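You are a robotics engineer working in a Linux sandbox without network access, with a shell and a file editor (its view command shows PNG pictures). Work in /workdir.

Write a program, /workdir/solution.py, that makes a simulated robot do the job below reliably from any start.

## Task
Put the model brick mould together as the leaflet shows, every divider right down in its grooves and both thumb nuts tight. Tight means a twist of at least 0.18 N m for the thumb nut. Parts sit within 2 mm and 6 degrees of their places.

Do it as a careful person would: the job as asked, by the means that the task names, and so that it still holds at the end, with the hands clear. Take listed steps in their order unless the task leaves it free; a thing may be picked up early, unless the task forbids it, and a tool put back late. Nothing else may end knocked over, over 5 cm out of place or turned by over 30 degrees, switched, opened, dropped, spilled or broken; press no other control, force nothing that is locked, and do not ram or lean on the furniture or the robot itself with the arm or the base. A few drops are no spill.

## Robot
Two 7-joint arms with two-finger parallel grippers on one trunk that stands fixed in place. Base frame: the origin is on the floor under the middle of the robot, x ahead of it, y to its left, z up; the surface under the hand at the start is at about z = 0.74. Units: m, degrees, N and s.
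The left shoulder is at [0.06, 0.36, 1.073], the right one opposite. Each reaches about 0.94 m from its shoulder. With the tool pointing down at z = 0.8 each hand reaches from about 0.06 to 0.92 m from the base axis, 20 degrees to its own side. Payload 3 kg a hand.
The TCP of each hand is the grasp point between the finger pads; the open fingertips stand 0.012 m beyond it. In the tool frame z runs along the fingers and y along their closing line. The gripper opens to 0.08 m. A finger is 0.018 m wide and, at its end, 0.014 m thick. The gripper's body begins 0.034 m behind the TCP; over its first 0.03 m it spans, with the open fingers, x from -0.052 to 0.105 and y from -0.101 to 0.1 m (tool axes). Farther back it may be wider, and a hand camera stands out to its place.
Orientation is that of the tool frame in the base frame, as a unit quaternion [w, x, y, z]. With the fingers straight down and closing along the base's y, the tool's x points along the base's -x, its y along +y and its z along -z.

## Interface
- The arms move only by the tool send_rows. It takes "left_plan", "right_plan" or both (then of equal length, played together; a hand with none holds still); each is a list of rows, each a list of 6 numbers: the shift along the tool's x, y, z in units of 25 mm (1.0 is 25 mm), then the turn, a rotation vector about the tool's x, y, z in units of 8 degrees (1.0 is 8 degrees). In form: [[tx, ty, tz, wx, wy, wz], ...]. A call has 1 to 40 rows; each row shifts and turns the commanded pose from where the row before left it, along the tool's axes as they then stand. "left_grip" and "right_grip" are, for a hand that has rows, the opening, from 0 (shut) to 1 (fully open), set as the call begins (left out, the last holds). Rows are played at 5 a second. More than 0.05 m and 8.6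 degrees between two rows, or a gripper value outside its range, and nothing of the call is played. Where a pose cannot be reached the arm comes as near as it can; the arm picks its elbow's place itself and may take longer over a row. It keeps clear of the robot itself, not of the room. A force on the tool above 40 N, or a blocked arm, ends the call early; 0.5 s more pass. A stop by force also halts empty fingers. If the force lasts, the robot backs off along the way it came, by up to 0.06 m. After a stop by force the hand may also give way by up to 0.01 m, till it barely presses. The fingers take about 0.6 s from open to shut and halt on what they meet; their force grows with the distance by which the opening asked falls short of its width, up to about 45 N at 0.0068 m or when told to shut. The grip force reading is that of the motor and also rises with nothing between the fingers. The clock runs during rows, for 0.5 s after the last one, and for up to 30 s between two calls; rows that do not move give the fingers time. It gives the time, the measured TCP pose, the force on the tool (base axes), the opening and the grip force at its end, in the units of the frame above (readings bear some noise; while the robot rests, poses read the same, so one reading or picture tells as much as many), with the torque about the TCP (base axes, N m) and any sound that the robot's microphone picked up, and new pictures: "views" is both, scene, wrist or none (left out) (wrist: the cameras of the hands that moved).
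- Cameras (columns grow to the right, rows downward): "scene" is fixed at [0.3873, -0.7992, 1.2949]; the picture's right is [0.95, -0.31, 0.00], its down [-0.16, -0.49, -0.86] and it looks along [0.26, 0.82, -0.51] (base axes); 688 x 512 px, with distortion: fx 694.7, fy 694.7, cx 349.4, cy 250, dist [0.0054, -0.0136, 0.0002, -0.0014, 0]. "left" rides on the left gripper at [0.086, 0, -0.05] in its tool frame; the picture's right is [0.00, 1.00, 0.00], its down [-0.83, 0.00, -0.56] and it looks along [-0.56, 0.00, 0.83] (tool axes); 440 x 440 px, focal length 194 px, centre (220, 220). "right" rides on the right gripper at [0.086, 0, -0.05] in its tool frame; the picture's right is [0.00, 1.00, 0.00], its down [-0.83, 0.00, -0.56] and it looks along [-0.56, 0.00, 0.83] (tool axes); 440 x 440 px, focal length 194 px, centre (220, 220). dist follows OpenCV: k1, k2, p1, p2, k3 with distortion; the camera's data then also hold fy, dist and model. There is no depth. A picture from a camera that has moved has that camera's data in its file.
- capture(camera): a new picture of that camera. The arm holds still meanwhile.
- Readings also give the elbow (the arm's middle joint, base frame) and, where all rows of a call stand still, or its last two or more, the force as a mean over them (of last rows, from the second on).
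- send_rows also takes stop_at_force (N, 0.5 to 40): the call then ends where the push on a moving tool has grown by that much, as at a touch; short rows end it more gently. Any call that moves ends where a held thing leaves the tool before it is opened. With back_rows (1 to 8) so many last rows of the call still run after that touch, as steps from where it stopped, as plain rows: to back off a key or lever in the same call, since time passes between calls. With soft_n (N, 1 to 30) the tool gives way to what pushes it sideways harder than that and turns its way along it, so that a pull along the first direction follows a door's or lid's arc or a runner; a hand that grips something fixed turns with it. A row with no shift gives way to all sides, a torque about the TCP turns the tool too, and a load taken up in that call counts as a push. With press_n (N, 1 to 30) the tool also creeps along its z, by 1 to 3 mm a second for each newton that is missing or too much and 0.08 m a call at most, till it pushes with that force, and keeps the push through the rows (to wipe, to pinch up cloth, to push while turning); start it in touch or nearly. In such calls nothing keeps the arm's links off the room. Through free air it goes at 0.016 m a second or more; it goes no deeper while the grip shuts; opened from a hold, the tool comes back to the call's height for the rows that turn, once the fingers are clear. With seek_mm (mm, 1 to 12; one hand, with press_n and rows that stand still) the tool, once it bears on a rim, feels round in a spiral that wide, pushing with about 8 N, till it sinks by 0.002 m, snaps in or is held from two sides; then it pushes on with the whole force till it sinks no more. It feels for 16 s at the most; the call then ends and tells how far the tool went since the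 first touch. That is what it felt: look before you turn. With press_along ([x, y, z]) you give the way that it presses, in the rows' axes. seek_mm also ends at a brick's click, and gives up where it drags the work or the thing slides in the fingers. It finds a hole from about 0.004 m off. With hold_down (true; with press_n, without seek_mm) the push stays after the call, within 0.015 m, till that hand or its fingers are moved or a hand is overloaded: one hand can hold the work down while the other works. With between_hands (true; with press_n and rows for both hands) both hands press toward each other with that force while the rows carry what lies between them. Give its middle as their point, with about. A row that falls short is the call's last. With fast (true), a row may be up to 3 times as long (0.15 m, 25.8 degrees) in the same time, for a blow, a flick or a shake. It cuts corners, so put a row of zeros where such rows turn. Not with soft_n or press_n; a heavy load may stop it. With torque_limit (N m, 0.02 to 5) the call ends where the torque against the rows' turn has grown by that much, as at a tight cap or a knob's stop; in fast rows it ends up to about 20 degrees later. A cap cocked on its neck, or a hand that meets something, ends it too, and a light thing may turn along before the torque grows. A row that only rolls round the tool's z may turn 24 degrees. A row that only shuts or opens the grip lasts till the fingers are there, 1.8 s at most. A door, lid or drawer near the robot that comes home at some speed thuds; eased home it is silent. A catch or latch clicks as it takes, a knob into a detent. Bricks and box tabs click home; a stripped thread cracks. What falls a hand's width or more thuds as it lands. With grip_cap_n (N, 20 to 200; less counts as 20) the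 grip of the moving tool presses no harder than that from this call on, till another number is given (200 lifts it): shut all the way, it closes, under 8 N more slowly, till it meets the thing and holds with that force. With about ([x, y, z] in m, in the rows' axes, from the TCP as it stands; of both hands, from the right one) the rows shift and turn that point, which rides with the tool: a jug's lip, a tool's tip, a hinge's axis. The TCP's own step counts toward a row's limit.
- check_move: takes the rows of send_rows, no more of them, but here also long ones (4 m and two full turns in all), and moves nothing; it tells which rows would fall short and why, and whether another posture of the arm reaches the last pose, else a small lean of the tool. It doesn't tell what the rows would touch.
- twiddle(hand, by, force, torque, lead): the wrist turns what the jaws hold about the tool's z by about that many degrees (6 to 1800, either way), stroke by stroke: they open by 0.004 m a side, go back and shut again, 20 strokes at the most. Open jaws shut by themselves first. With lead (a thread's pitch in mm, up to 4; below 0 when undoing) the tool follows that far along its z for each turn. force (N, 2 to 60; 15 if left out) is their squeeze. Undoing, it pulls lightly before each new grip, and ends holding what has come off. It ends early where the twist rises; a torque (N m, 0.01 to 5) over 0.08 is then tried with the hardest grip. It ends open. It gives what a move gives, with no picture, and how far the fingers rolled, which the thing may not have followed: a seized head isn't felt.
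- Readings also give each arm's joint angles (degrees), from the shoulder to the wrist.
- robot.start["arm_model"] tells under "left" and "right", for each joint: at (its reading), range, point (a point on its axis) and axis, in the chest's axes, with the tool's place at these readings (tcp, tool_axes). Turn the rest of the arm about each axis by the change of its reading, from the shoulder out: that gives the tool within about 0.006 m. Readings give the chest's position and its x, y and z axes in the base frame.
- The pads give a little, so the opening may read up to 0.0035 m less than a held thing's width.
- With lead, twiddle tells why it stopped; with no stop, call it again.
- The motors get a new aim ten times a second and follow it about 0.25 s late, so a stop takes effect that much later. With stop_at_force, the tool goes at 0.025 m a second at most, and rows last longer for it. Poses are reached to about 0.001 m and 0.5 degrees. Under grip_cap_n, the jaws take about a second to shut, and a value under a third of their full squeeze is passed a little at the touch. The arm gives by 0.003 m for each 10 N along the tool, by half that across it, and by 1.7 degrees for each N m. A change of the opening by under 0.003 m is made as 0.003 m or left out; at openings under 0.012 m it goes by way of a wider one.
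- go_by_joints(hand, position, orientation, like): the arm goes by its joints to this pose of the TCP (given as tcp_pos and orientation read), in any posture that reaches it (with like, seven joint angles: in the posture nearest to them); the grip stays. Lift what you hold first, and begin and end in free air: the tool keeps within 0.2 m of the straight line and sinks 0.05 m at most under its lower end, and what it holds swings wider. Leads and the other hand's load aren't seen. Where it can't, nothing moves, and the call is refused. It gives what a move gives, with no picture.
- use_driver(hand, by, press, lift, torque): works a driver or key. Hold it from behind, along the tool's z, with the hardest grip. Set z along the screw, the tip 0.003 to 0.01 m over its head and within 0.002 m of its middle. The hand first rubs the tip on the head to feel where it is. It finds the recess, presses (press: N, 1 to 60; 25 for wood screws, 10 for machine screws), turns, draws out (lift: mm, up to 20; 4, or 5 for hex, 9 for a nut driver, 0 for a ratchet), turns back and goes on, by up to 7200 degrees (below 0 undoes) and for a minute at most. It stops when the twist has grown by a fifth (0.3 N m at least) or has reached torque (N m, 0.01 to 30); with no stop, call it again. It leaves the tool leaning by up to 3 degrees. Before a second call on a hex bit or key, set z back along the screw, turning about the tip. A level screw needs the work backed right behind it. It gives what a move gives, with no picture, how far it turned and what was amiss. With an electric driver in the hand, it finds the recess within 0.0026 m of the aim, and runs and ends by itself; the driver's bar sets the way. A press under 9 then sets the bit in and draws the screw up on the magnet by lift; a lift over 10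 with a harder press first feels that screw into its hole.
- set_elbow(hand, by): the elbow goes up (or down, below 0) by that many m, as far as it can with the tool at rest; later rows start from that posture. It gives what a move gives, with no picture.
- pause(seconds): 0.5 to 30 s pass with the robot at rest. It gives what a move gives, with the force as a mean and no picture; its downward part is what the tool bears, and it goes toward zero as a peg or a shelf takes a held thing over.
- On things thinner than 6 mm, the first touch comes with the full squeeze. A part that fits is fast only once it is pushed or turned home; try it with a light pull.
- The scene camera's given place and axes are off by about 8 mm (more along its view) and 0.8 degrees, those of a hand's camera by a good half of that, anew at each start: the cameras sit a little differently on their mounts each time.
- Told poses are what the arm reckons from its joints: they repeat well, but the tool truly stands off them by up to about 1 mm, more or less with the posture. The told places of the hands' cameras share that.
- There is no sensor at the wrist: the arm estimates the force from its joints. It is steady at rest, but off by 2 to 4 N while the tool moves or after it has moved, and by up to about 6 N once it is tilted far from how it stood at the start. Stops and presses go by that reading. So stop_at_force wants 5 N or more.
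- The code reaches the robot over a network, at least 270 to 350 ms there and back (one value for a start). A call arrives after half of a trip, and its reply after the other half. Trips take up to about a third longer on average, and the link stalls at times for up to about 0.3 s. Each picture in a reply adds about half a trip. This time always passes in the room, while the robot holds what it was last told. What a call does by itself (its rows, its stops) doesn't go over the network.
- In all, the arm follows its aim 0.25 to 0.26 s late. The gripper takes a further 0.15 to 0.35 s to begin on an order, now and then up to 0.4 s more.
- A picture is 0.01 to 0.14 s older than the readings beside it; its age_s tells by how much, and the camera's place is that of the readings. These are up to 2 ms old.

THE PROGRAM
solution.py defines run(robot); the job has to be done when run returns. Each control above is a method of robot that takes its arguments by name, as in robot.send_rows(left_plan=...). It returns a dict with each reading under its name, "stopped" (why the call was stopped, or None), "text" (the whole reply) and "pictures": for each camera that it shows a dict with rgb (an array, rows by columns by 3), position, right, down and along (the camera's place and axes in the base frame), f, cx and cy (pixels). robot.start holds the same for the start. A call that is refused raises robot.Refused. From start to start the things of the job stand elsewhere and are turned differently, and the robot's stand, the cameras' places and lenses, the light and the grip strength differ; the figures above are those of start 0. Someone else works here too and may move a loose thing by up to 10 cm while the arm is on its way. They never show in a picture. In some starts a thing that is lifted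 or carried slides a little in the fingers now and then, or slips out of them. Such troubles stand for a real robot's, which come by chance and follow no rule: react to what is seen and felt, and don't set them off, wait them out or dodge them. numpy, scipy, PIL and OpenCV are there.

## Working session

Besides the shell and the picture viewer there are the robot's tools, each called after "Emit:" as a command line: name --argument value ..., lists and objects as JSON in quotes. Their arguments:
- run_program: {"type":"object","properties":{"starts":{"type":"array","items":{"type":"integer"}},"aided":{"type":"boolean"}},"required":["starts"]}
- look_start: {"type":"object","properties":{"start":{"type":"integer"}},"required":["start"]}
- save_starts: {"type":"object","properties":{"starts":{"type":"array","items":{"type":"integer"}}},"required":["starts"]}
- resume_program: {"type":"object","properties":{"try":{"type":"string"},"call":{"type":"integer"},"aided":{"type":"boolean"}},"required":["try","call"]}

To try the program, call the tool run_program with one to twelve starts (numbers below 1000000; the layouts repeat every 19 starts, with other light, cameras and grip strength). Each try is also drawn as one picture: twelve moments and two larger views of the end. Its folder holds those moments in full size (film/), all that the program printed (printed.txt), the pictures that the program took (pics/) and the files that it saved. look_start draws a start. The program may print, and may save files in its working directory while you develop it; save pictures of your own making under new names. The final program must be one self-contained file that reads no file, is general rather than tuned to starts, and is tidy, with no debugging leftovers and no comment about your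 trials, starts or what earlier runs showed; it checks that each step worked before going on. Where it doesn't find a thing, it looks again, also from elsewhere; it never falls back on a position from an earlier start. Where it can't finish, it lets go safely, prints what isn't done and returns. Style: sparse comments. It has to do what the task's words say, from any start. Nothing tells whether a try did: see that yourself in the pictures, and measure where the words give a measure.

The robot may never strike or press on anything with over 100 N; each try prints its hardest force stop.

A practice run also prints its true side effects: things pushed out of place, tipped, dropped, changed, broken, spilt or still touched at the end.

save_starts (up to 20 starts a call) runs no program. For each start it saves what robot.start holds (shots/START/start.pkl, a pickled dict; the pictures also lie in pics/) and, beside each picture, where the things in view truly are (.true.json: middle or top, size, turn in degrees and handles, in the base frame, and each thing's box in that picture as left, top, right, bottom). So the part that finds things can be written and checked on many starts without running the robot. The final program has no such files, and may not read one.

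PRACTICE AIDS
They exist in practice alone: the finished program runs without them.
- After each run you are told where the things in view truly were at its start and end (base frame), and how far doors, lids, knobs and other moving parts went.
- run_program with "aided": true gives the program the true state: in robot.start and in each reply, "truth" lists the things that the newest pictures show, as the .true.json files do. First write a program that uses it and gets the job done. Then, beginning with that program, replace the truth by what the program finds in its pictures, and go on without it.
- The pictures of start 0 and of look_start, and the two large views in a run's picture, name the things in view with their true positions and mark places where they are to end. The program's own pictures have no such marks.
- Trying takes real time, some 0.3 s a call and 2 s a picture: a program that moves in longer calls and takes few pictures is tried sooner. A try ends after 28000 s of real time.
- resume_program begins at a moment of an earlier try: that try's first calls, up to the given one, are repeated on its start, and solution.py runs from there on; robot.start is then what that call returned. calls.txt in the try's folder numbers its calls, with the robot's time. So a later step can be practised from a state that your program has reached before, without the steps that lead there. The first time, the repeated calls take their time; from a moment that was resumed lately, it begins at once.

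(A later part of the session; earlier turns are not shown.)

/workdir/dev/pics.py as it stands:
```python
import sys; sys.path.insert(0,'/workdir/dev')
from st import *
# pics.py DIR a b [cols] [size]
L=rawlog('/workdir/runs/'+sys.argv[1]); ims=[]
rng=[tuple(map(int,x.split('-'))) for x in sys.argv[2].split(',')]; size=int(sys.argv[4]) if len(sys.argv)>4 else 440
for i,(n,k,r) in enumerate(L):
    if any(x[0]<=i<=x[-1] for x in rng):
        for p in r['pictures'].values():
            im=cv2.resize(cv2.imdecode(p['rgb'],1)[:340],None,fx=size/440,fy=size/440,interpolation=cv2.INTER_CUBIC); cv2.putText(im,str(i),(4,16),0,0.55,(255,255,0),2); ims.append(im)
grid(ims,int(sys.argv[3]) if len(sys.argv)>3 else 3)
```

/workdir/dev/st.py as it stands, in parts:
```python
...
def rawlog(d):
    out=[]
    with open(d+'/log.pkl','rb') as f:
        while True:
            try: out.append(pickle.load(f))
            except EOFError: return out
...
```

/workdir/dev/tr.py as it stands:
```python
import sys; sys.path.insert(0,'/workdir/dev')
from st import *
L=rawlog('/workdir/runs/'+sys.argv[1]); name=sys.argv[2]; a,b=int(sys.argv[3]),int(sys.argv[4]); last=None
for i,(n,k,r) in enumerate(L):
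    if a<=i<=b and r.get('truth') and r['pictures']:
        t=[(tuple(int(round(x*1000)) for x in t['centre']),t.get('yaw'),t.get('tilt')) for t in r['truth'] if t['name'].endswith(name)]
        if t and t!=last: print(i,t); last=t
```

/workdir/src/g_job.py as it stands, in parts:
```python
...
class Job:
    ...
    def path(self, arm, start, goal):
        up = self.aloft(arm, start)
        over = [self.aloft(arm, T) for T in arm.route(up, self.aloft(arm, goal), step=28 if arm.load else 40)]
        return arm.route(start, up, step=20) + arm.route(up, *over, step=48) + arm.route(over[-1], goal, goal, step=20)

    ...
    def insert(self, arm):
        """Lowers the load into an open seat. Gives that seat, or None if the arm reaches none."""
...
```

```bash
cd /workdir; cat src/b_shape.py
```

```text
# ---------------------------------------------------------------- shapes

def box(length, width, z0, z1, x=0.0, y=0.0):
    return np.array([[x - length / 2, y - width / 2, z0], [x + length / 2, y + width / 2, z1]])


def corners(b):
    return np.array(list(itertools.product(*b.T)))


class Shape:
    """Boxes less cuts, with upright posts (x, y, radius, z0, z1) and bores of the same form."""
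    tint = None

    def __init__(self, solids=(), cuts=(), posts=(), bores=(), pitch=2.0):
        self.posts, self.pitch = list(posts), pitch
        self.boxes, samples = [], []
        if solids:
            samples += self._carve(list(solids), list(cuts))
        for sense, group in ((1, posts), (-1, bores)):
            for x, y, r, z0, z1 in group:
                for z, up in ((z0, -1), (z1, 1)):
                    for a in np.linspace(0, 2 * np.pi, max(12, int(6.3 * r / pitch)), endpoint=False):
                        out = np.array([np.cos(a), np.sin(a), 0])
                        samples.append((out * r + [x, y, z], [-out[1], out[0], 0], out * sense, [0, 0, up], 1))
        self.points, self.along, self.face_a, self.face_b, self.convex = (
            np.array(c, float) for c in zip(*samples))
        cores = [box(r * k, r * m, z0, z1, x, y) for x, y, r, z0, z1 in posts
                 for k, m in ((1.9, 0.6), (1.41, 1.41), (0.6, 1.9))]
        self.boxes = np.array(self.boxes + cores)
        self.bounds = np.array([self.points.min(0), self.points.max(0)])
        self.middle, self.corners = self.bounds.mean(0), corners(self.bounds)

    def _carve(self, solids, cuts):
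        grid = [np.unique(np.round([b[:, k] for b in solids + cuts], 3)) for k in range(3)]
        mids = np.stack(np.meshgrid(*[(g[1:] + g[:-1]) / 2 for g in grid], indexing='ij'), -1)
        inside = lambda b: ((mids > b[0]) & (mids < b[1])).all(-1)
        full = np.any([inside(b) for b in solids], 0)
        for b in cuts:
            full &= ~inside(b)
        left = full.copy()
        while left.any():
            lo = np.argwhere(left)[0]
            hi = lo + 1
            for k in range(3):
                while hi[k] < full.shape[k] and full[tuple(
                        slice(lo[m], hi[m] + (m == k)) for m in range(3))].all():
                    hi[k] += 1
            left[tuple(slice(a, b) for a, b in zip(lo, hi))] = False
            self.boxes.append([[grid[k][i[k]] for k in range(3)] for i in (lo, hi)])
        samples, axes = [], np.eye(3)
        for k in range(3):
            a, b = (k + 1) % 3, (k + 2) % 3
            cells = np.pad(full, 1).transpose(k, a, b)
            for i, j in itertools.product(range(len(grid[a])), range(len(grid[b]))):
                quads = [tuple(q.ravel()) for q in cells[1:-1, i:i + 2, j:j + 2]]
                start = 0
                for quad, run in itertools.groupby(quads):
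                    end = start + len(list(run))
                    lo, hi, start = grid[k][start], grid[k][end], end
                    if sum(quad) % 2 == 0:
                        continue
                    convex = sum(quad) == 1
                    odd = quad.index(convex)
                    side = np.array([1 - 2 * (odd // 2), 1 - 2 * (odd % 2)]) * (1 if convex else -1)
                    n = max(2, int((hi - lo) / self.pitch))
                    for t in lo + (np.arange(n) + 0.5) * (hi - lo) / n:
                        samples.append((axes[k] * t + axes[a] * grid[a][i] + axes[b] * grid[b][j],
                                        axes[k], axes[a] * side[0], axes[b] * side[1], convex))
        return samples

    def edges(self, eye):
        """Edge points facing the eye, their direction, and the outward direction of outline points."""
        ray = eye - self.points
        ray /= norm(ray, axis=1, keepdims=True)
        a, b = (ray * self.face_a).sum(1), (ray * self.face_b).sum(1)
        keep = np.where(self.convex > 0, np.maximum(a, b), np.minimum(a, b)) > 0.03
        points, along = [self.points[keep]], [self.along[keep]]
        out, rim = [(self.face_a + self.face_b)[keep] / 1.414], [(np.minimum(a, b) < 0.03)[keep]]
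        for x, y, r, z0, z1 in self.posts:
            d = eye[:2] - (x, y)
            if norm(d) > 1.5 * r:
                z = np.arange(z0 + 1, z1 - 0.9, self.pitch / 2)
                for sign in (-1, 1):
                    angle = np.arctan2(d[1], d[0]) + sign * np.arccos(r / norm(d))
                    n = np.tile([np.cos(angle), np.sin(angle), 0], (len(z), 1))
                    points.append(n * r + np.c_[0 * z + x, 0 * z + y, z])
                    along.append(np.tile([0.0, 0, 1], (len(z), 1)))
                    out.append(n)
                    rim.append(np.ones(len(z), bool))
        return tuple(np.concatenate(c) for c in (points, along, out, rim))


def hidden(eye, points, boxes):
    """Which of the points lie behind or in one of the boxes, seen from the eye."""
    d = points - eye
    d[np.abs(d) < 1e-9] = 1e-9
    t0, t1 = ((boxes[None, :, k] - eye) / d[:, None] for k in (0, 1))
    near, far = np.minimum(t0, t1).max(2), np.maximum(t0, t1).min(2)
    return ((near < far) & (near < 1) & (far > 0)).any(1)


def depth(points, boxes):
    """How far each point lies outside the boxes; negative inside."""
    middle, half = boxes.mean(1), (boxes[:, 1] - boxes[:, 0]) / 2
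    return (np.abs(points[:, None] - middle) - half).max(2).min(1)


def clearance(some, others, enough=10.0):
    """The least gap between two groups of placed shapes, counted up to `enough`."""
    for (a, A), (b, B) in itertools.product(some, others):
        T = inv(B) @ A
        pairs = ((a, b, T), (b, a, inv(T)))
        spans = [(apply(R, s.corners), t.bounds) for s, t, R in pairs]
        if max(np.maximum(c.min(0) - hi, lo - c.max(0)).max() for c, (lo, hi) in spans) < enough:
            enough = min(enough, *(depth(apply(R, s.points), t.boxes).min() for s, t, R in pairs))
    return enough


class Part(Shape):
    """A pinch is (closing axis, width, how far the fingertips pass the contact, contact points).

    The first pinch is the one to fit the part with. `entry` is the height over its seat at which the
    part first meets its guides; `twins` are the turns that leave it unchanged.
    """

    def __init__(self, name, tint, entry, pinches, twins=(), **body):
        super().__init__(**body)
        self.name, self.tint, self.entry, self.pinches = name, tint, entry, pinches
        self.twins = [self.about_middle(T) for T in (np.eye(4), *twins)]
        size = self.bounds[1] - self.bounds[0]
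        self.rests = [T for T in RESTS if abs(T[2, :3]) @ size < 50]
        self.lever = np.sqrt(size @ size - size ** 2) / 2
        self.long = size[0] > 100
        self.skin, self.normals = self._cover(280)

    def _cover(self, count):
        """Points spread over the surface, from the middle, and their normals scaled by the area that each stands for."""
        faces = [(b, k, side) for b in self.boxes for k in range(3) for side in (0, 1)]
        areas = np.cumsum([np.prod(np.delete(b[1] - b[0], k)) for b, k, _ in faces])
        points, normals = np.zeros((2, count, 3))
        for i, face in enumerate(np.searchsorted(areas, (np.arange(count) + 0.5) / count * areas[-1])):
            b, k, side = faces[face]
            points[i] = b[0] + (b[1] - b[0]) * np.insert(i * np.array([0.618034, 0.414214]) % 1, k, side)
            normals[i, k] = 2 * side - 1
        outer = depth(points + 0.1 * normals, self.boxes) > 0
        return points[outer] - self.middle, normals[outer] * areas[-1] / count

    def about_middle(self, T):
        return shift(*self.middle) @ T @ shift(*-self.middle)


TABLE = 740.0
DECK = 16.0
SLOTS = (-76.0, -38.0, 0.0, 38.0, 76.0)
STUDS = (-97.0, 97.0)
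HALF = turn('z', 180)
RESTS = [turn('x', a) for a in (0, 90, 180, 270)] + [turn('y', a) for a in (90, 270)]

PLATE = Shape([box(240, 100, 0, 16)],
              [box(173, 7, 12, 16)] + [box(230, 15, 12, 16, y=y) for y in (-25, 25)],
              [(x, 0, 3.9, 16, 54) for x in STUDS], pitch=3.0)
BOARD = Shape([box(290, 250, 0, 8)], pitch=8.0)
DESK = Shape([box(3000, 3000, -100, 0)], pitch=1000.0)
LEAFLET = Shape([box(30, 430, 0, 330, x=15)], pitch=8.0)
PLATE.tint, BOARD.tint, LEAFLET.tint = 'grey', 'wood', 'grey'

SPINE = Part('spine', 'grey', 5,
             [(1, 4, 8, [(x, 0, 22) for x in (0, -19, 19, -48, 48)]),
              (1, 4, 7, [(x, 0, 7) for x in (0, -55, 55)]),
              (2, 29, 6, [(x, 0, 14.5) for x in (-19, 19, -57, 57)])],
             [HALF], solids=[box(169, 4, 0, 29)], cuts=[box(4.8, 4, 16.5, 29, x) for x in SLOTS])
RAIL = Part('rail', 'blue', 5,
            [(1, 12, 7, [(x, 0, 23.5) for x in (0, -19, 19, -48, 48)]),
             (1, 12, 7, [(x, 0, 5.5) for x in (0, -55, 55)]),
             (2, 29, 6, [(x, 0, 14.5) for x in (0, -30, 30, -60, 60)])],
            solids=[box(226, 12, 0, 29)],
            cuts=[box(4.8, 4, 0, 29, x, 4) for x in SLOTS] + [box(19, 12, 25, 29, x) for x in STUDS])
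DIVIDER = Part('divider', 'gold', 24,
               [(0, 20, 6, [(0, 0, 32)]), (0, 20, 3.2, [(0, 0, 35)]), (0, 45, 6, [(0, 0, 9), (0, 0, 17)]), (2, 39, 6, [(0, 0, 19.5)]),
                (1, 4, 6, [(0, 0, 32), (-15, 0, 10), (15, 0, 10)])],
               [HALF], solids=[box(45, 4, 0, 24), box(20, 4, 24, 39)], cuts=[box(4.7, 4, 0, 12.5)], pitch=1.2)
BAR = Part('bar', 'black', 18,
           [(0, 74, 3.5, [(0, 0, 4.5)]), (1, 18, 6, [(x, 0, 4.5) for x in (0, -24, 24)]),
            (2, 9, 6, [(x, 0, 4.5) for x in (0, -24, 24)])],
           [HALF, turn('x', 180), turn('y', 180)],
           solids=[box(74, 18, 0, 9)], bores=[(0, 0, 4.7, 0, 9)], pitch=1.5)
NUT = Part('nut', 'gold', 9,
           [(1, 25.4, 7, [(0, 0, 20.5)]), (1, 18, 6, [(0, 0, 4)]), (2, 27, 6, [(0, 0, 13.5)])],
           [turn('z', a) for a in range(30, 360, 30)],
           posts=[(0, 0, 9, 0, 14), (0, 0, 12.7, 14, 27)], pitch=1.5)
PARTS = (SPINE, RAIL, DIVIDER, BAR, NUT)
HOLDERS = {DIVIDER: Shape([box(60, 14, -2, 10)]), SPINE: Shape([box(184, 14, -2, 10)])}

SEATS = ([(SPINE, shift(z=11.2))]
         + [(RAIL, T @ shift(0, -25, 11.2)) for T in (np.eye(4), HALF)]
         + [(DIVIDER, upright(x, 0, DECK, 90)) for x in SLOTS]
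         + [(BAR, upright(x, 0, 36.2, 90)) for x in STUDS]
         + [(NUT, shift(x, 0, 45.2)) for x in STUDS])

FINGER = Shape([box(18, 14, -9, 12, y=7), box(20, 19, -20, -9, y=12.5), box(22, 22, -34, -20, y=16)], pitch=3.0)
PALM = Shape([box(87, 202, -110, -34, x=-8.5), box(70, 56, -80, -34, x=70), box(110, 110, -270, -110)], pitch=10.0)


class Thing:
    """A shape at a pose that is kept up to date; it unpacks like a (shape, pose) pair."""

    def __init__(self, shape, pose):
        self.shape, self.pose = shape, pose

    def __iter__(self):
        return iter((self.shape, self.pose))

    @property
    def middle(self):
        return apply(self.pose, self.shape.middle)


def hand_at(pose, gap):
    return [(PALM, pose)] + [(FINGER, pose @ T @ shift(y=gap / 2)) for T in (np.eye(4), HALF)]
```

```bash
cd /workdir; sed -n 176,212p runs/025_start64/dbg.txt | cut -c1-260; sed -n 296,308p runs/025_start64/calls.txt | cut -c1-220
```

```text
  plate [-0.5  0.1  0.   0.  -0.1  0. ] q 0.41 | plate err [ 0.  -0.7  0.1] rel err [1.1 0.  0.6] true [96.6  0.7 44. ]
  depth [0.6 0.7 3.9] F [0.1, -0.8, 3.0]
  stop right 616.80 [ 0.   0.1 -4.1] [-1.3, -1.2, 8.4] 73.20 None press
  load 274 [ 0.   0.1  0.5 -0.   0.   0.1] q 0.33
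  swung 274 [-0.   0.3  0.6  0.  -0.   0.1] q 0.33
  plate [-0.2  0.1 -0.1  0.   0.  -0. ] q 0.46 | plate err [-0.1 -0.7 -0.1] rel err [ 1.1 -0.   0.7] true [96.5  0.8 40. ]
  depth [ 0.6  0.8 -0. ] F [-1.3, -1.2, 8.4]
judge bar 277 [ 0.8  0.4 -0.7 -0.1  0.1 -0. ] apart 1.2 q [0.45] | plate err [-0.2 -0.9 -0.3] rel err [0.1 0.2 0.1] true [96.6  0.6 39.9]
== nut right direct 626.60
pick nut right 281 True q 0.72 [ 0.7 -0.2  0.   0.   0.   0. ] hand [ 603.1 -368.7  773.2   56.    -0.    -0. ] open 41.40 [ 0.  -0.  25.5]
  near q 0.58 0.65 [-0.4 -1.2  0.1  0.  -0.   0. ] [-0.4 -0.9  0.1  0.  -0.   0. ]
  shut -0.41 25.50
  load 290 [-0.1 -0.  -1.   0.   2.4 -0. ] q 0.55
  plate [ 0.2 -0.1  0.1 -0.   0.   0.1] q 0.36 | plate err [ 0.  -1.1 -0.2] rel err [ 0.8 -0.3  0.7] true [118.1 -12.7  84. ]
  load 293 [-0.2  0.3 -0.9 -0.1  2.3  0. ] q 0.51
  plate [ 0.   0.3 -0.  -0.  -0.  -0.1] q 0.36 | plate err [ 0.1 -0.8 -0.3] rel err [-0.3  0.1 -0.1] true [97.3 -0.6 72. ]
  stop right 659.10 [-0.5 -0.4  9.9] [1.2, 0.2, 2.8] 25.50 stopped in row 8 (right hand): the force on the tool changed by as much as was asked; the  
  load 296 [-0.2  0.2 -0.8 -0.2  4.2  0. ] q 0.49
  plate [ 0.1 -0.5  0.1 -0.  -0.  -0.1] q 0.36 | plate err [ 0.1 -1.3 -0.2] rel err [-0.   0.2  0.1] true [97.3 -0.4 66. ]
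  depth [ 0.2 -0.1  7.4] F [1.2, 0.2, 2.8]
  twiddle 728.20 1080.00 None [ 686.3 -123.5  817.4]
  twiddle 798.90 900.00 None [ 686.  -123.2  816. ]
  twiddle 871.40 734.00 the twist at the wrist rose to the torque asked for [ 683.9 -123.8  811.6]
mould [663.  -29.9 741.8] -78.33 0.6131209 0.24
judge nut 313 [-0.2 -0.6 -2.3  1.1  1.2  0. ] apart 2.5 q [0.5] | plate err [ 0.4 -0.4  0. ] rel err [-0.3 -0.7 -0.7] true [97.   0.1 57.1]
!! the nut is not right down
== nut right direct 897.60
pick nut right 317 False q 0.55 [ 1.  -0.3  2.4 -1.1  0.8 -0. ] hand [ 682.7 -124.6  810.3   71.8   -0.3   -1.6] open 41.40 [ 0.   0.  25.5]
  near q 0.46 0.48 [-0.8  0.2 -2.3 -1.4 -5.  -0. ] [-0.1  0.2 -1.9  1.5 -0.   0. ]
  shut -0.29 25.60
  twiddle 946.90 220.00 it turns too hard, or the strokes slip, at about 0.38 N m [ 680.7 -127.2  812.4]
judge nut 329 [-0.1 -0.5 -2.1 -2.9  1.3  0. ] apart 2.4 q [0.34] | plate err [ 0.4 -1.1  0.1] rel err [-0.4 -0.3 -0.5] true [97.3 -0.1 57.1]
!! the nut is not right down
== nut right direct 955.60
pick nut right 333 False q 0.66 [ 0.4 -0.5  2.2  2.4  2.1 -0. ] hand [ 679.2 -128.4  810.6   69.6    3.1    0.2] open 41.40 [ 0.   0.  25.5]
  near q 0.44 0.50 [ 0.4 -0.5 -1.7  0.2 -0.5  0. ] [ 0.2  0.4 -1.9  0.9 -0.3 -0. ]
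  shut 0.25 25.60
296 659.5 s capture
297 661.9 s send_rows
298 663.2 s send_rows
299 728.2 s twiddle
300 729.7 s send_rows
301 798.9 s twiddle
302 800.3 s send_rows
303 871.4 s twiddle
304 873.0 s send_rows
305 875.1 s send_rows
306 875.4 s capture
307 879.9 s send_rows
308 880.2 s capture
```

```bash
cd /workdir; cat > /tmp/a.py <<'E'
import sys; sys.path.insert(0,'/workdir/dev')
from st import *
L=rawlog('/workdir/runs/'+sys.argv[1]); a,b=int(sys.argv[2]),int(sys.argv[3])
for i,(n,k,r) in enumerate(L):
    if a<=i<=b:
        h=sys.argv[4]
        print(i,n,{x:y for x,y in k.items() if 'plan' not in x},r.get('time'),r.get(h+'_tcp_pos'),r.get(h+'_ft_force'),r.get(h+'_torque'),r.get(h+'_finger_gap'),r.get('fingers rolled'),r.get('stopped'),r.get('sound'), [x for x in r if 'sound' in x or 'hear' in x])
E
python /tmp/a.py 025_start64 294 310 right | cut -c1-420
```

```text
294 send_rows {} 656.6 [0.6872, -0.1229, 0.8204] [0.8, 1.0, 2.3] [-0.24, -0.09, 0.05] 0.0255 None None None []
295 send_rows {'stop_at_force': 12} 659.1 [0.6864, -0.1237, 0.817] [1.2, 0.2, 2.8] [-0.06, 0.06, 0.19] 0.0255 None stopped in row 8 (right hand): the force on the tool changed by as much as was asked; the commanded pose now lies on the row's line, as far along as the tool got None []
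296 capture {'camera': 'right'} None None None None None None None None []
297 send_rows {'right_grip': 0.4425} 661.9 [0.687, -0.1232, 0.8168] [0.7, -0.3, 1.9] [-0.01, -0.03, 0.18] 0.0355 None None None []
298 send_rows {} 663.2 [0.6866, -0.1236, 0.8169] [1.0, -0.6, 1.0] [0.23, -0.07, 0.1] 0.0355 None None None []
299 twiddle {'hand': 'right', 'by': 1800, 'lead': 1.25, 'torque': 0.45} 728.2 [0.6863, -0.1235, 0.8151] [0.6, 0.2, 2.4] [0.0, -0.15, -0.13] 0.0406 1080.0 None None []
300 send_rows {} 729.7 [0.6863, -0.1233, 0.8113] [-0.2, -0.5, 1.4] [0.1, -0.24, 0.02] 0.0406 None None None []
301 twiddle {'hand': 'right', 'by': 1800, 'lead': 1.25, 'torque': 0.45} 798.9 [0.686, -0.1232, 0.8137] [-0.2, -0.7, 1.8] [0.05, -0.2, 0.14] 0.0606 900.0 None None []
302 send_rows {} 800.3 [0.6864, -0.1229, 0.8113] [-0.4, -0.8, 1.5] [0.02, -0.13, -0.12] 0.0606 None None None []
303 twiddle {'hand': 'right', 'by': 1800, 'lead': 1.25, 'torque': 0.45} 871.4 [0.6839, -0.1238, 0.8093] [1.3, 0.6, 0.2] [-0.03, 0.13, -0.13] 0.0406 734.0 the twist at the wrist rose to the torque asked for None []
304 send_rows {'right_grip': 0.4425} 873.0 [0.6839, -0.1239, 0.8093] [1.4, 0.6, 0.2] [-0.02, 0.12, -0.13] 0.0355 None None None []
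305 send_rows {} 875.1 [0.6842, -0.1238, 0.8371] [0.5, 0.4, -1.7] [0.09, -0.13, -0.15] 0.0355 None None None []
306 capture {'camera': 'right'} None None None None None None None None []
307 send_rows {'right_grip': 1.0} 879.9 [0.6842, -0.121, 0.8574] [-0.1, -0.5, 0.6] [0.0, -0.08, 0.03] 0.0798 None None None []
308 capture {'camera': 'right'} None None None None None None None None []
309 send_rows {} 887.8 [0.5812, 0.0394, 0.9718] [1.8, 0.1, 0.4] [-0.01, 0.13, -0.08] 0.0798 None None None []
310 capture {'camera': 'right'} None None None None None None None None []
```

```bash
cd /workdir; cat > /tmp/b.py <<'E'
import sys; sys.path.insert(0,'/workdir/dev')
from st import *
L=rawlog('/workdir/runs/'+sys.argv[1])
for i in map(int,sys.argv[2:]):
    n,k,r=L[i]
    print(i,n,{x:y for x,y in r.items() if x not in('text','pictures','truth') and 'left' not in x and 'chest' not in x})
E
python /tmp/b.py 025_start64 299 301 303 | cut -c1-900; for n in bar nut divider spine plate; do python dev/tr.py 025_start64 $n 296 306; done; ls runs/025_start64 runs/025_start64/film; python dev/pics.py 025_start64 296-296,306-308 3 440
```

```text
299 twiddle {'stopped': None, 'time': 728.2, 'right_tcp_pos': [0.6863, -0.1235, 0.8151], 'right_orientation': [0.006, 0.81, 0.586, 0.001], 'right_ft_force': [0.6, 0.2, 2.4], 'right_mean force': [0.49, 0.3, 2.37], 'right_torque': [0.0, -0.15, -0.13], 'right_finger_gap': 0.0406, 'right_grip_force': 0.1, 'right_joint angles': [37.9, 42.5, -19.0, 98.4, 18.3, 41.9, 118.2], 'right_elbow': [0.29, -0.2151, 1.253], 'fingers rolled': 1080.0, 'strokes': 7}
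301 twiddle {'stopped': None, 'time': 798.9, 'right_tcp_pos': [0.686, -0.1232, 0.8137], 'right_orientation': [0.004, 0.81, 0.586, 0.004], 'right_ft_force': [-0.2, -0.7, 1.8], 'right_mean force': [-0.2, -0.54, 1.76], 'right_torque': [0.05, -0.2, 0.14], 'right_finger_gap': 0.0606, 'right_grip_force': 0.1, 'right_joint angles': [38.3, 42.7, -19.4, 98.6, 19.4, 41.4, 117.5], 'right_elbow': [0.2901, -0.213, 1.253], 'fingers rolled': 900.0, 'strokes': 6}
303 twiddle {'stopped': 'the twist at the wrist rose to the torque asked for', 'time': 871.4, 'right_tcp_pos': [0.6839, -0.1238, 0.8093], 'right_orientation': [-0.003, -0.39, 0.921, -0.001], 'right_ft_force': [1.3, 0.6, 0.2], 'right_mean force': [1.22, 0.61, 0.24], 'right_torque': [-0.03, 0.13, -0.13], 'right_finger_gap': 0.0406, 'right_grip_force': 0.0, 'right_joint angles': [12.0, 41.5, 9.6, 98.7, -10.0, 40.9, -19.0], 'right_elbow': [0.3221, -0.2902, 1.2559], 'fingers rolled': 734.0, 'strokes': 7}
296 [((645, 67, 782), -78.0, 0), ((687, -122, 782), -78.0, 0)]
306 [((645, 65, 780), -79.0, 8), ((684, -125, 779), -78.0, 8)]
296 [((687, -123, 808), -74.0, 0), ((664, -419, 761), -91.0, 0)]
306 [((684, -124, 799), 139.0, 0), ((664, -419, 761), -91.0, 0)]
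296 [((682, -103, 777), -167.0, 0), ((657, 9, 777), -167.0, 0), ((649, 46, 777), -167.0, 0), ((666, -28, 777), -167.0, 0), ((674, -65, 777), -167.0, 0)]
306 [((654, -107, 778), -146.0, 71), ((656, 8, 777), -168.0, 0), ((649, 45, 777), -168.0, 0), ((664, -30, 777), -168.0, 0), ((672, -67, 777), -168.0, 0)]
296 [((666, -28, 767), -77.0, 0)]
306 [((664, -29, 767), -78.0, 0)]
296 [((666, -28, 768), -77.0, 0)]
306 [((664, -29, 768), -78.0, 0)]
runs/025_start64:
calls.txt
dbg.txt
film
film.png
log.pkl
pics
printed.txt
snap.pkl
solution.py
state.pkl

runs/025_start64/film:
00_0s.png
01_59s.png
02_131s.png
03_192s.png
04_309s.png
05_478s.png
06_871s.png
07_1186s.png
08_1475s.png
09_1726s.png
10_2138s.png
11_2568s.png
```

View /workdir/m1.png

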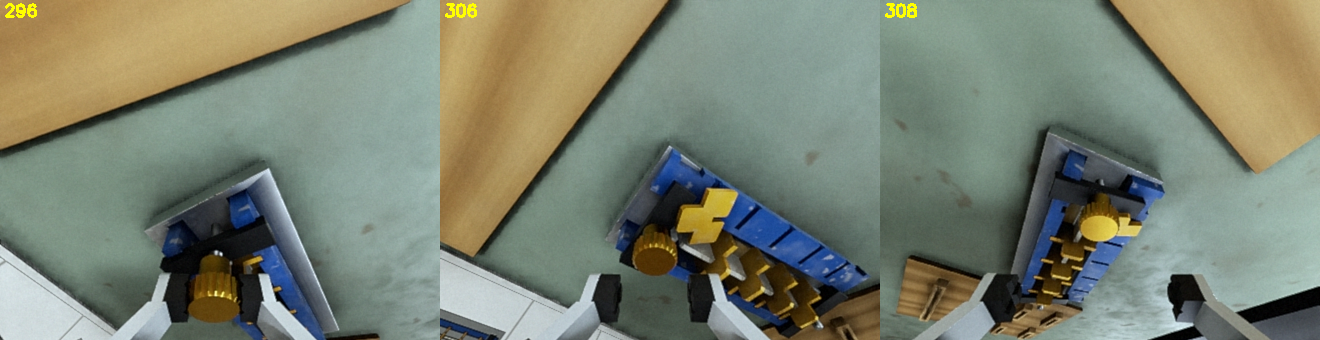

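```bash
cd /workdir; cat > dev/tw.py <<'E'
import sys,glob,os; sys.path.insert(0,'/workdir/dev')
from st import *
for d in sorted(sum([glob.glob('/workdir/runs/'+p) for p in sys.argv[1:]],[])):
    if not os.path.exists(d+'/log.pkl'): continue
    try: L=rawlog(d)
    except Exception as e: continue
    prev=None; out=[]
    for i,(n,k,r) in enumerate(L):
        if n=='twiddle':
            h=k['hand']; z0=prev[h+'_tcp_pos'][2]*1000; z1=r[h+'_tcp_pos'][2]*1000
            s=str(r['stopped']); s='T' if 'asked' in s else '-' if s=='None' else 'slip'+s[-9:-4] if 'slip' in s else s[:30]
            out.append('%s%d %.1f>%.1f %d/%d g%.0f %s'%(h[0],i,z0,z1,r.get('fingers rolled',0),r.get('strokes',0),r[h+'_finger_gap']*1000,s))
        if r.get('right_tcp_pos'): prev=r
    if out: print(os.path.basename(d),' | '.join(out[:9]))
E
OMP_NUM_THREADS=1 python dev/tw.py '01[6-9]*' '02[0-5]*' | cut -c1-330
```

```text
017_start53 r641 819.4>816.3 1070/7 g41 - | r643 811.8>815.7 900/6 g61 - | r645 812.4>813.1 422/6 g41 T | r670 817.4>812.8 1070/7 g41 - | r672 812.7>809.1 900/6 g41 - | r674 812.7>812.2 207/4 g40 T
019_start55 r525 817.2>815.5 1070/7 g41 - | r527 812.2>810.9 890/6 g41 - | r529 811.8>811.5 282/4 g40 T | r579 819.9>816.8 1060/7 g41 - | r581 812.3>810.0 900/6 g41 - | r583 811.9>812.3 415/6 g40 T
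019_start57 r420 817.7>814.8 1060/7 g41 - | r422 811.9>810.2 900/6 g41 - | r424 812.5>811.6 220/4 g41 T | l465 817.3>814.6 1080/7 g41 - | l467 812.5>810.3 900/6 g41 - | l469 812.7>812.9 220/4 g40 T
019_start58 r522 816.5>812.8 1060/7 g41 - | r524 812.0>809.9 890/6 g40 - | r526 811.9>810.7 245/4 g40 T | r551 816.5>813.3 1050/7 g41 - | r553 812.3>808.7 900/6 g40 - | r555 812.4>811.4 261/5 g40 T
019_start59 r433 818.2>815.4 1070/7 g40 - | r435 813.2>810.0 900/6 g40 - | r437 812.7>812.5 209/5 g40 T | r476 817.7>814.3 1040/7 g40 - | r478 812.7>810.1 900/6 g40 - | r480 813.4>812.5 235/5 g40 T
019_start60 r522 818.0>815.9 1060/7 g41 - | r524 811.8>810.9 900/6 g41 - | r526 812.2>812.0 287/4 g41 T | l568 816.7>815.3 1080/7 g41 - | l570 812.6>810.2 900/6 g41 - | l572 812.5>813.7 235/4 g40 T
022_start61 r311 818.0>814.7 1050/7 g40 - | r313 812.6>809.5 900/6 g41 - | r315 813.3>812.5 235/4 g40 T | l356 821.0>817.2 1080/7 g41 - | l358 811.8>809.5 900/6 g40 - | l360 812.1>810.8 209/4 g41 T
022_start62 r379 818.2>813.8 1060/7 g41 - | r381 813.8>809.5 900/6 g41 - | r383 813.5>812.8 276/4 g41 T | r408 817.5>813.8 1090/7 g41 - | r410 812.8>811.2 900/6 g61 - | r412 813.5>812.7 184/5 g40 T
022_start63 r310 817.7>815.4 1070/7 g41 - | r312 812.6>810.0 900/6 g41 - | r314 811.7>810.7 275/4 g40 T | r339 818.2>813.6 1040/7 g41 - | r341 813.0>809.0 900/6 g40 - | r343 812.7>811.2 448/6 g40 T
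024_start61 l69 811.6>811.1 48/2 g41 T | l79 811.0>810.7 86/3 g40 T | l89 811.1>810.9 64/4 g40 T | l99 811.2>811.1 52/2 g40 T | l109 811.6>812.9 331/5 g40 T | l119 811.4>811.9 219/4 g40 T | l129 811.3>812.7 201/5 g40 T | l139 811.3>813.8 242/4 g40 T | l149 810.8>811.9 164/5 g40 slip 0.60
025_start63 r290 817.3>813.6 1070/7 g41 - | r292 812.4>810.0 900/6 g40 - | r294 811.6>812.0 720/7 g40 - | r296 812.1>813.0 249/5 g40 T | r321 817.8>814.9 1040/7 g41 - | r323 813.6>809.3 900/6 g41 - | r325 813.1>813.0 594/9 g40 T | l336 810.7>811.8 200/3 g39 - | l344 810.6>810.7 200/3 g39 -
025_start64 r299 816.9>815.1 1080/7 g41 - | r301 811.3>813.7 900/6 g61 - | r303 811.3>809.3 734/7 g41 T | r326 808.0>810.1 220/4 g40 slip 0.38 | r342 808.2>814.7 900/6 g41 - | r344 811.2>816.5 900/6 g41 - | r346 811.6>815.0 554/8 g40 slip 0.41 | l403 808.5>810.4 215/4 g40 T | l462 809.1>810.7 200/4 g40 slip 0.42
025_start65 r304 816.9>813.8 1070/7 g41 - | r306 812.5>809.4 900/6 g41 - | r308 811.8>810.9 271/4 g41 T
025_start66 r424 821.3>817.6 1070/7 g41 - | r426 812.9>809.7 900/6 g41 - | r428 813.4>813.1 221/5 g40 T | l467 818.2>817.6 1060/7 g40 - | l469 811.5>810.6 900/6 g41 - | l471 812.6>815.3 600/9 g40 - | l473 811.9>815.3 591/8 g40 - | l475 811.5>817.4 970/6 g41 - | l477 811.3>817.2 900/6 g41 -
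```

```bash
cd /workdir; n=$(grep -n "== nut" runs/025_start65/dbg.txt | sed -n 2p | cut -d: -f1); sed -n "$n,\$p" runs/025_start65/dbg.txt | cut -c1-230 | head -70
```

```text
== nut right stage 833.00
pick nut right 315 True q 0.69 [-0.8  0.8  0.2 -0.  -0.  -0. ] hand [ 709.2 -305.8  773.2   62.9   -0.    -0. ] open 41.40 [ 0.   0.  25.5]
  near q 0.58 0.64 [-0.2 -0.3 -0.4  0.   0.   0. ] [ 0.1  0.1 -0.2 -0.   0.  -0. ]
  shut -0.00 25.50
  load 324 [-0.1  0.1 -0.4 -0.   2.   0. ] q 0.62
  stop right 865.90 [-0.9 -0.9  6.3] [1.6, 0.0, 0.3] 25.20 stopped in row 14 (right hand): the force on the tool changed by as much as was asked; the 
down nut [470.  30. 740.] 0.00 [469.9  29.7 765.1  60.   -0.   -2. ] left 6.4
== nut left direct 622.30
pick nut left 331 True q 0.99 [-0.  -0.5  0.3 -0.  -0.   0. ] hand [470.   30.  765.5 -90.    0.    0. ] open 41.40 [ 0.  -0.  25.5]
  near q -0.55 -0.01 [-0.  -0.  -0.3  0.   0.   0. ] [-0.1  0.  -0.  -0.   0.  -0. ]
!! the nut has been moved
search nut [470.   30.  753.5]
found nut [502.3 -63.7 753.2] 180 top 625 q 0.74
== nut right pass 874.30
pick nut right 342 True q 0.72 [-1.2 -1.  -0.5 -0.  -0.   0. ] hand [502.3 -63.7 768.7  74.8  -0.    0. ] open 34 [ 0.  0. -2.]
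  near q 0.55 0.61 [ 1.  -0.7  0.2  0.  -0.   0. ] [ 0.1 -0.1 -0.7  0.  -0.   0. ]
  shut -0.30 16.20
  load 351 [-1.   0.   0.5  0.1 -0.6 -0. ] q 0.39
check right every row is in reach
check left every row is in reach
meet [500.1  16.  937.3 100.  -15.6 -88.3] [499.9  44.  938.3 -40.  -68.7 -57.7] [ 0.   0.  25.5]
  load 359 [-0.   0.  -0.4  0.  -1.4  0. ] q 0.17
  swung 359 [ 0.3 -0.2  1.5  0.  -8.4  1.4] q 0.16
  take 366 [-0.8  1.2 -2.8 -0.6  0.2 -0. ] q 0.39
  take 368 [ 0.3 -0.3  0.1 -1.6  0.1 -0. ] q 0.46
  taken 29.00 [-5.8, 1.9, 3.4]
!! the nut was missed in the other hand
check right every row is in reach
  load 382 [ 1.3 -0.2  2.   0.  -0.3  0. ] q 0.16
  swung 382 [ 1.8 -0.1  3.  -0.  -8.7  0.6] q 0.15
check right every row is in reach
  stop right 990.10 [-0.2  1.2  7.9] [0.1, -0.7, 0.8] 16.20 stopped in row 12 (right hand): the force on the tool changed by as much as was asked; the 
down nut [470.  30. 767.] 180.00 [468.8  31.7 767.7 120.    0.    0.3] left 8.0
== nut right pass 993.80
pick nut right 393 True q 0.68 [ 2.8 -1.5 -0.1 -0.   0.   0. ] hand [470.   30.  753.9  90.    0.    0. ] open 41.40 [ 0.  -0.  13.1]
  near q 0.56 0.60 [ 1.  -0.2  0.   0.  -0.   0. ] [-0.  -0.1 -0.7  0.   0.   0. ]
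  shut -0.62 25.20
  load 402 [-1.3  0.1  0.2  0.1 -0.3  0. ] q 0.37
check right every row is in reach
check left left hand would fall short: row 31, 32, 33 (row 31: joint 5, 6 at its end (1 is at the shoulder); short by 0.01 m and 8.0 degrees; another posture of 
check right every row is in reach
check left every row is in reach
meet [499.4  23.7 936.1  20.2  84.6 -30.8] [ 500.6   36.3  936.6 -140.2   68.9  -57.9] [ 0.  -0.  25.5]
  load 413 [-0.2  0.1 -1.2 -0.  -0.1 -0. ] q 0.40
tuck left [0.154, 0.525, 1.3391] [ -85.7   30.    78.6  138.2 -162.2    3.6   70.5] 1036.10 -> [0.1541, 0.526, 1.3379] [ -85.7   30.2   78.5  138.2 -162.2    3.6   70.6] 1037.20 [-0.7 -0.7 -0.7 -0.1  0.5 -0.2] None
tuck left [0.1481, 0.6401, 1.217] [ -88.3   59.5   76.3  137.9 -164.8    0.7   37.8] 1038.90 -> [0.1478, 0.6401, 1.216] [ -88.3   59.6   76.3  137.8 -164.8    0.7   37.9] 1040.00 [-1.3 -0.7 -0.4 -0.   0.  -0.1] None
tuck left [0.1818, 0.659, 1.1209] [ -81.7   76.4   70.6  129.1 -164.8  -15.2   18.1] 1041.70 -> [0.216, 0.611, 1.2121] [-70.8  55.1  51.6 141.4 -95.3 -31.4 -49. ] 1044.00 [-1.1 -0.3  0.5 -0.1  0.2 -0. ] None
tuck left [0.2359, 0.6351, 1.07] [ -70.9   84.8   67.3  118.3 -163.5  -32.5    9.2] 1045.80 -> [0.2359, 0.6351, 1.07] [ -70.8   84.7   67.3  118.3 -163.4  -32.5    9.1] 1046.90 [-0.5  0.3 -1.7 -0.5  2.9 -0.2] None
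  stop left 1047.90 [ 5.4 19.4  0.1] [-2.5, 0.7, 3.2] 38.90 None 
tuck left [0.2379, 0.6342, 1.069] [ -70.4   84.9   67.2  118.1 -163.3  -32.7    9. ] 1047.90 -> [0.2379, 0.6342, 1.069] [ -70.5   84.9   67.2  118.1 -163.3  -32.8    9. ] 1049.10 [ 0.2 -0.1 -0.5  0.   0.   0. ] None
!! the left hand did not get there
tuck left [0.2379, 0.6342, 1.069] [ -70.5   84.9   67.2  118.1 -163.3  -32.8    9. ] 1049.10 -> [0.2379, 0.6342, 1.069] [ -70.5   84.9   67.2  118.1 -163.3  -32.8    9. ] 1050.20 [ 0.2 -0.1 -0.5  0.   0.   0. ] None
  stop left 1051.20 [ 18.  -91.4 -11.4] [-2.2, -0.2, 3.0] 38.90 None 
check left every row is in reach
tuck left [0.1871, 0.6578, 1.1169] [ -80.5   76.3   67.   129.4 -153.8  -18.3    4.2] 1053.30 -> [0.219, 0.6169, 1.197] [ -70.6   58.1   51.7  138.6 -103.1  -32.2  -43.6] 1055.30 [ 0.6  0.4 -0.  -0.  -0.2  0.2] None
tuck left [0.183, 0.5859, 1.2741] [-77.6  43.5  60.3 158.  -48.1 -30.8 -79.5] 1056.90 -> [0.1871, 0.5771, 1.281] [-75.8  41.6  58.5 157.4 -50.3 -32.2 -76.4] 1058.10 [ 0.3  0.1 -0.1 -0.2 -0.1  0.4] None
tuck left [0.175, 0.499, 1.345] [-75.6  25.6  68.8 161.9 -14.6 -31.6 -78. ] 1059.70 -> [0.179, 0.482, 1.3509] [-71.2  22.2  62.8 161.3 -21.8 -32.7 -70.4] 1061.00 [-0.3  0.6 -0.1 -0.2 -0.2  0.4] None
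check right every row is in reach
  load 443 [-0.2  0.1 -1.1 -0.  -0.1 -0. ] q 0.40
check right every row is in reach
  stop right 1088.50 [-0.1  0.3  6.5] [1.5, -0.2, 0.7] 25.20 stopped in row 14 (right hand): the force on the tool changed by as much as was asked; the 
down nut [470.  30. 767.] 180.00 [470.1  28.9 754.1  90.   -0.    0.1] left 6.5
== nut right pass 1092.20
pick nut right 456 True q 0.72 [-1.   0.1 -0.2  0.  -0.  -0. ] hand [470.   30.  753.9  90.    0.    0. ] open 41.40 [ 0.  -0.  13.1]
  near q 0.60 0.64 [ 1.1 -0.   0.1 -0.   0.   0. ] [ 0.1 -0.  -0.6  0.  -0.   0. ]
  shut -0.43 25.20
  load 465 [-1.2 -0.   0.1 -0.1 -0.4  0. ] q 0.38
check right every row is in reach
check left every row is in reach
meet [499.6  23.7 935.2  40.1  68.8 -57.7] [ 500.4   36.3  936.  -160.1   84.4  -30.7] [ 0.  -0.  25.5]
```

```bash
cd /workdir; cat src/f_plan.py
```

```text
# ---------------------------------------------------------------- choosing grasps

# `hold` is the hand's pose in the part's frame once shut; `reach` the one it comes in, maybe rolled.
Grasp = collections.namedtuple('Grasp', 'cost hold reach width opening thin fitting')
Contact = collections.namedtuple('Contact', 'cost frame width deepest fitting')


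@functools.cache
def contacts(shape):
    """All ways of pinching a part, as hand frames with their origin at the contact."""
    found, axes = {}, np.eye(3)
    for k, (axis, width, deepest, points) in enumerate(shape.pinches):
        y, z = axes[axis], axes[1] if axis == 2 else -axes[2]
        for twin, point, angle, side in itertools.product(shape.twins, points, range(-180, 180, 15), (0, 180)):
            T = twin @ frame(np.c_[np.cross(y, z), y, z], point) @ turn('y', angle) @ turn('z', side)
            fitting = k == 0 and abs(angle) <= (0 if shape is NUT else 30)
            slope = 0 if shape is NUT and axis == 2 else abs((angle + 45) % 90 - 45)
            cost, key = 0.5 * slope + 0.15 * abs(point[0]) + 3 * (not fitting), tuple(T.round(3).flat)
            if fitting or key not in found:
                found[key] = Contact(cost, T, width, deepest, fitting)
    return list(found.values())


def strain(arm, hand):
    """How awkward a pose is for an arm; infinite out of reach."""
    slack = arm.slack(hand)
    if slack < 3:
        return np.inf
    return 0.8 * max(0, 20 - slack) + 0.1 * slant(hand @ DOWN) + 0.02 * abs(arm.posture(hand)[3] - arm.middle_yaw(hand))


def widest(hand, width, others, margins):
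    """The widest of these openings that leaves the fingers room, and that room."""
    best = (-np.inf, 0)
    for margin in margins:
        opening = min(width + 2 * margin, 80)
        room = clearance(hand_at(hand, opening), others, 2.5)
        if room > best[0] + 0.3:
            best = room, opening
        if room >= 2.5:
            break
    return best[::-1]


def make_grasp(contact, roll, part, others, seated=None):
    """The deepest grasp at this contact for which there is room, at the seat too if one is given."""
    shape, width = part.shape, contact.width
    back = -contact.frame[:3, 2]
    above = min((shape.bounds[int(b > 0), k] - contact.frame[k, 3]) / b for k, b in enumerate(back) if abs(b) > 0.01)
    for deep in [contact.deepest] + [d for d in (4.6, 3.2, 2.2, 1.3, 0.3, -0.7) if d < contact.deepest]:
        bite = deep + above - width / 2 * np.sin(np.radians(abs(roll)))
        reach, hold = (contact.frame @ turn('x', r) @ shift(z=deep - 12) for r in (roll, 0))
        if bite < 2.3:
            break
        if min(clearance(hand_at(part.pose @ reach, width + 4), others, 1),
               clearance(hand_at(hold, width + 4), [(shape, np.eye(4))], 1)) < 0.45:
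            continue
        if seated and clearance(hand_at(seated[0] @ hold, width + 3.5), seated[1], 1) < 0.8:
            continue
        opening, room = widest(part.pose @ reach, width, others, (8, 5, 3, 2))
        leaflet = clearance(hand_at(part.pose @ reach, opening)[:1], others)
        cost = 25 / bite + 2 * (2.5 - room) + 12 / (opening - width) + 2 * (10 - leaflet)
        return Grasp(cost, hold, reach, width, opening, bite < 5, contact.fitting)


def approaches(arms, part, fitting):
    """Cost, arm, contact and roll of each way in which a hand reaches the part from above."""
    found = []
    for contact in contacts(part.shape):
        if contact.fitting < fitting or (part.pose @ contact.frame)[2, 2] > -0.6:
            continue
        for arm, roll in itertools.product(arms, (0,) if in_holder(*part) else (0, -6, 6, -11, 11, -15, 15)):
            cost = contact.cost + abs(roll) + strain(arm, part.pose @ contact.frame @ turn('x', roll) @ shift(z=-6))
            if cost < np.inf:
                found.append((cost, arm, contact, roll))
    return sorted(found, key=lambda f: f[0])


def seatings(arm, shape, hold, plate, seats):
    """Cost, seat and the part's pose on the plate for each seat that the arm reaches with this hold."""
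    options = [(strain(arm, plate @ seat @ twin @ hold), seat, seat @ twin)
               for seat in seats for twin in shape.twins if (twin @ hold)[2, 2] < -0.8]
    return sorted((o for o in options if o[0] < np.inf), key=lambda o: o[0])


def best_pick(arms, part, others, extra, plate=None, seats=None):
    """The best (arm, grasp): one that can fit the part if seats are given. `extra` adds to a grasp's cost."""
    best, least = None, np.inf
    for cost, arm, contact, roll in approaches(arms, part, seats is not None):
        if cost + 3 > least:
            break
        seated = None
        if seats is not None:
            options = seatings(arm, part.shape, contact.frame @ shift(z=-6), plate, seats)
            if not options or cost + options[0][0] + 3 > least:
                continue
            cost, seated = cost + options[0][0], (plate @ options[0][2], others)
        grasp = make_grasp(contact, roll, part, others, seated)
        if grasp and cost + grasp.cost < least:
            cost += grasp.cost + extra(arm, grasp)
            if cost < least:
                best, least = (arm, grasp), cost
    return best


def best_drag(arms, part, others):
    """Arm, pose and shift with which the shut fingertips pull a part out into the open, or None."""
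    shape, X = part.shape, apply(part.pose, part.shape.points)
    tall = [(s, T) for s, T in others if s not in (DESK, BOARD)]
    least = min(clearance([(shape, shift(z=1.5) @ part.pose)], others), 0) - 0.5
    ways = []
    for angle in range(0, 360, 15):
        for length in range(10, 101, 10):
            way = shift(*apply(turn('z', angle), [length, 0, 0]))
            moved, x = [(shape, shift(z=1.5) @ way @ part.pose)], apply(way, part.middle)[0]
            if clearance(moved, others) < least or x < 400:
                break
            ways.append((clearance(moved, tall, 60) + 0.1 * min(length, 50) - 0.03 * length - 0.1 * max(x - 650, 0), way))
    touches = []
    for offset in (0, -0.25, 0.25):
        for spot in apply(part.pose, shape.middle + offset * np.diag(shape.bounds[1] - shape.bounds[0])):
            under = X[norm((X - spot)[:, :2], axis=1) < 9]
            for arm, yaw, lean in itertools.product(arms, range(0, 360, 30), (0, -25, 25)) if len(under) else ():
                hand = upright(*spot[:2], under[:, 2].max(), yaw) @ DOWN @ turn('y', lean) @ shift(9 * np.sign(lean), 0, -12)
                touches.append((strain(arm, hand) + 20 * abs(offset), arm, hand))
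    touches = [t[1:] for t in sorted(touches, key=lambda t: t[0]) if t[0] < np.inf and clearance(hand_at(t[2], 0), others, 2) > 1.5]
    for _, way in sorted(ways, key=lambda w: -w[0])[:40]:
        for arm, hand in touches[:60]:
            path = [shift(*way[:3, 3] * k / 4) @ hand for k in (4, 3, 2, 1)]
            if arm.slack(path[0]) > 3 and all(clearance(hand_at(T, 0), others, 2) > 1.5 for T in path):
                return arm, hand, way


def best_take(taker, shape, given, plate, seats, mould, tried=()):
    """Cost and grasp with which a second hand takes a part over so as to fit it, or to stand it up."""
    best, giver = (np.inf, None), hand_at(given.hold, given.width + 12)
    for contact in sorted((c for c in contacts(shape) if c.fitting), key=lambda c: c.cost):
        hold = contact.frame @ shift(z=contact.deepest - 12 - 9 * norm(contact.frame[:2, 2]))
        if contact.cost > best[0] or hold[:3, 2] @ given.hold[:3, 2] > 0.3 or any(np.allclose(hold, T) for T in tried):
            continue
        options = [o for o in seatings(taker, shape, hold, plate, seats)[:1]
                   if clearance(hand_at(plate @ o[2] @ hold, contact.width + 3.5), mould, 1) > 0.8]
        cost = contact.cost + (options[0][0] if options else np.inf if shape in HOLDERS else 25)
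        if cost < best[0]:
            opening = min(contact.width + 14, 80)
            hands = [hand_at(hold @ shift(z=-back), opening) for back in (0, 20, 45)]
            palms = min(clearance(hands[0][:1], giver, 25), clearance(hands[0], giver[:1], 25))
            cost += 0.6 * (25 - palms)
            if palms > 7 and cost < best[0] and all(clearance(h, giver, 3) > 2 for h in hands):
                best = cost, Grasp(cost, hold, hold, contact.width, opening, False, True)
    return best


def meetings(giver, taker, given, taken, place):
    """Poses of the part in the air at which both hands can hold it, the easiest first."""
    z1, z2 = given[:3, 2], taken[:3, 2]
    across = (z1 - z2) / norm(z1 - z2)
    down = z1 + z2 if norm(z1 + z2) > 0.2 else np.cross(across, given[:3, 0])
    down = down / norm(down)
    base = frame(np.c_[[giver.side, 0, 0], [0, -giver.side, 0], [0, 0, -1]] @ np.c_[np.cross(across, down), across, down].T)
    base = base @ shift(*-(given[:3, 3] + taken[:3, 3]) / 2)
    options = []
    for yaw, tip, swing in itertools.product((0, -25, 25, -50, 50), (0, -15, 15), range(-180, 180, 20)):
        pose = shift(*place) @ turn('z', yaw) @ turn('x', tip) @ turn('y', swing) @ base
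        hands = ((giver, pose @ given), (taker, pose @ taken))
        if all(slant(T @ DOWN) < 96 and arm.slack(T) > 25 for arm, T in hands):
            options.append((sum(strain(arm, T) + 0.3 * max(0, 90 - arm.slack(T)) for arm, T in hands)
                            + 0.1 * (abs(yaw) + abs(tip)), pose))
    return [pose for _, pose in sorted(options, key=lambda o: o[0])]
```

```bash
cd /workdir; export OMP_NUM_THREADS=1; python dev/tr.py 025_start65 nut 315 400; python /tmp/a.py 025_start65 325 334 left | cut -c1-200;  python /tmp/a.py 025_start65 325 329 right | cut -c1-200; python dev/pics.py 025_start65 324-342 4 330
```

```text
315 [((703, -46, 800), -80.0, 0), ((710, -305, 761), -90.0, 0)]
324 [((703, -46, 800), -80.0, 0), ((710, -306, 843), -90.0, 0)]
331 [((703, -46, 800), -80.0, 0), ((469, 29, 753), -93.0, 0)]
333 [((703, -46, 800), -80.0, 0), ((501, -63, 753), 140.0, 180)]
351 [((703, -46, 800), -80.0, 0), ((500, -240, 842), 142.0, 180)]
359 [((703, -46, 800), -80.0, 0), ((501, 30, 935), 180.0, 90)]
382 [((703, -46, 800), -80.0, 0), ((501, 30, 936), 180.0, 91)]
393 [((703, -46, 800), -80.0, 0), ((469, 33, 754), -173.0, 180)]
325 send_rows {} 862.3 [0.5888, 0.479, 0.9275] [-1.5, -0.5, 0.6] [-0.06, -0.17, 0.11] 0.08 None None None []
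326 send_rows {'stop_at_force': 7} 865.9 [0.5888, 0.4789, 0.9275] [-1.8, -0.7, 0.9] [-0.02, -0.22, 0.1] 0.08 None stopped in row 14 (right hand): the force on the tool changed by as much as was asked;
327 send_rows {'right_grip': 0.5175} 867.7 [0.5888, 0.4789, 0.9275] [-1.7, -0.8, 0.8] [-0.01, -0.21, 0.1] 0.08 None None None []
328 send_rows {} 869.5 [0.5888, 0.4789, 0.9275] [-1.7, -0.4, 1.3] [-0.08, -0.22, 0.1] 0.08 None None None []
329 send_rows {} 874.3 [0.5889, 0.4788, 0.9275] [-0.5, -0.1, 0.7] [-0.07, -0.07, -0.06] 0.08 None None None []
330 send_rows {'left_grip': 0.5175} 879.0 [0.47, -0.0335, 0.8393] [0.8, 0.5, -0.2] [-0.15, 0.09, 0.03] 0.0409 None None None []
331 capture {'camera': 'left'} None None None None None None None None []
332 send_rows {'left_grip': 0.5175} 881.8 [0.4692, 0.03, 0.7915] [-1.6, -0.3, 1.1] [-0.1, -0.15, 0.04] 0.0409 None None None []
333 capture {'camera': 'left'} None None None None None None None None []
334 send_rows {'left_grip': 1.0} 884.9 [0.4616, 0.0608, 0.8723] [-1.1, -0.4, -0.5] [-0.14, -0.24, 0.01] 0.08 None None None []
325 send_rows {} 862.3 [0.4688, 0.0288, 0.7767] [1.4, -0.6, 1.1] [0.14, 0.03, 0.07] 0.0255 None None None []
326 send_rows {'stop_at_force': 7} 865.9 [0.469, 0.0288, 0.7632] [1.6, 0.0, 0.3] [-0.01, 0.11, 0.12] 0.0252 None stopped in row 14 (right hand): the force on the tool changed by as much as was asked; 
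327 send_rows {'right_grip': 0.5175} 867.7 [0.4691, 0.0288, 0.7632] [1.7, -0.1, 0.8] [-0.01, 0.12, 0.12] 0.0412 None None None []
328 send_rows {} 869.5 [0.4683, 0.0278, 0.7933] [1.1, -0.6, 0.1] [-0.04, 0.13, -0.25] 0.0412 None None None []
329 send_rows {} 874.3 [0.5916, -0.4802, 0.9274] [0.3, -0.3, 0.8] [-0.02, -0.08, -0.01] 0.0412 None None None []
```

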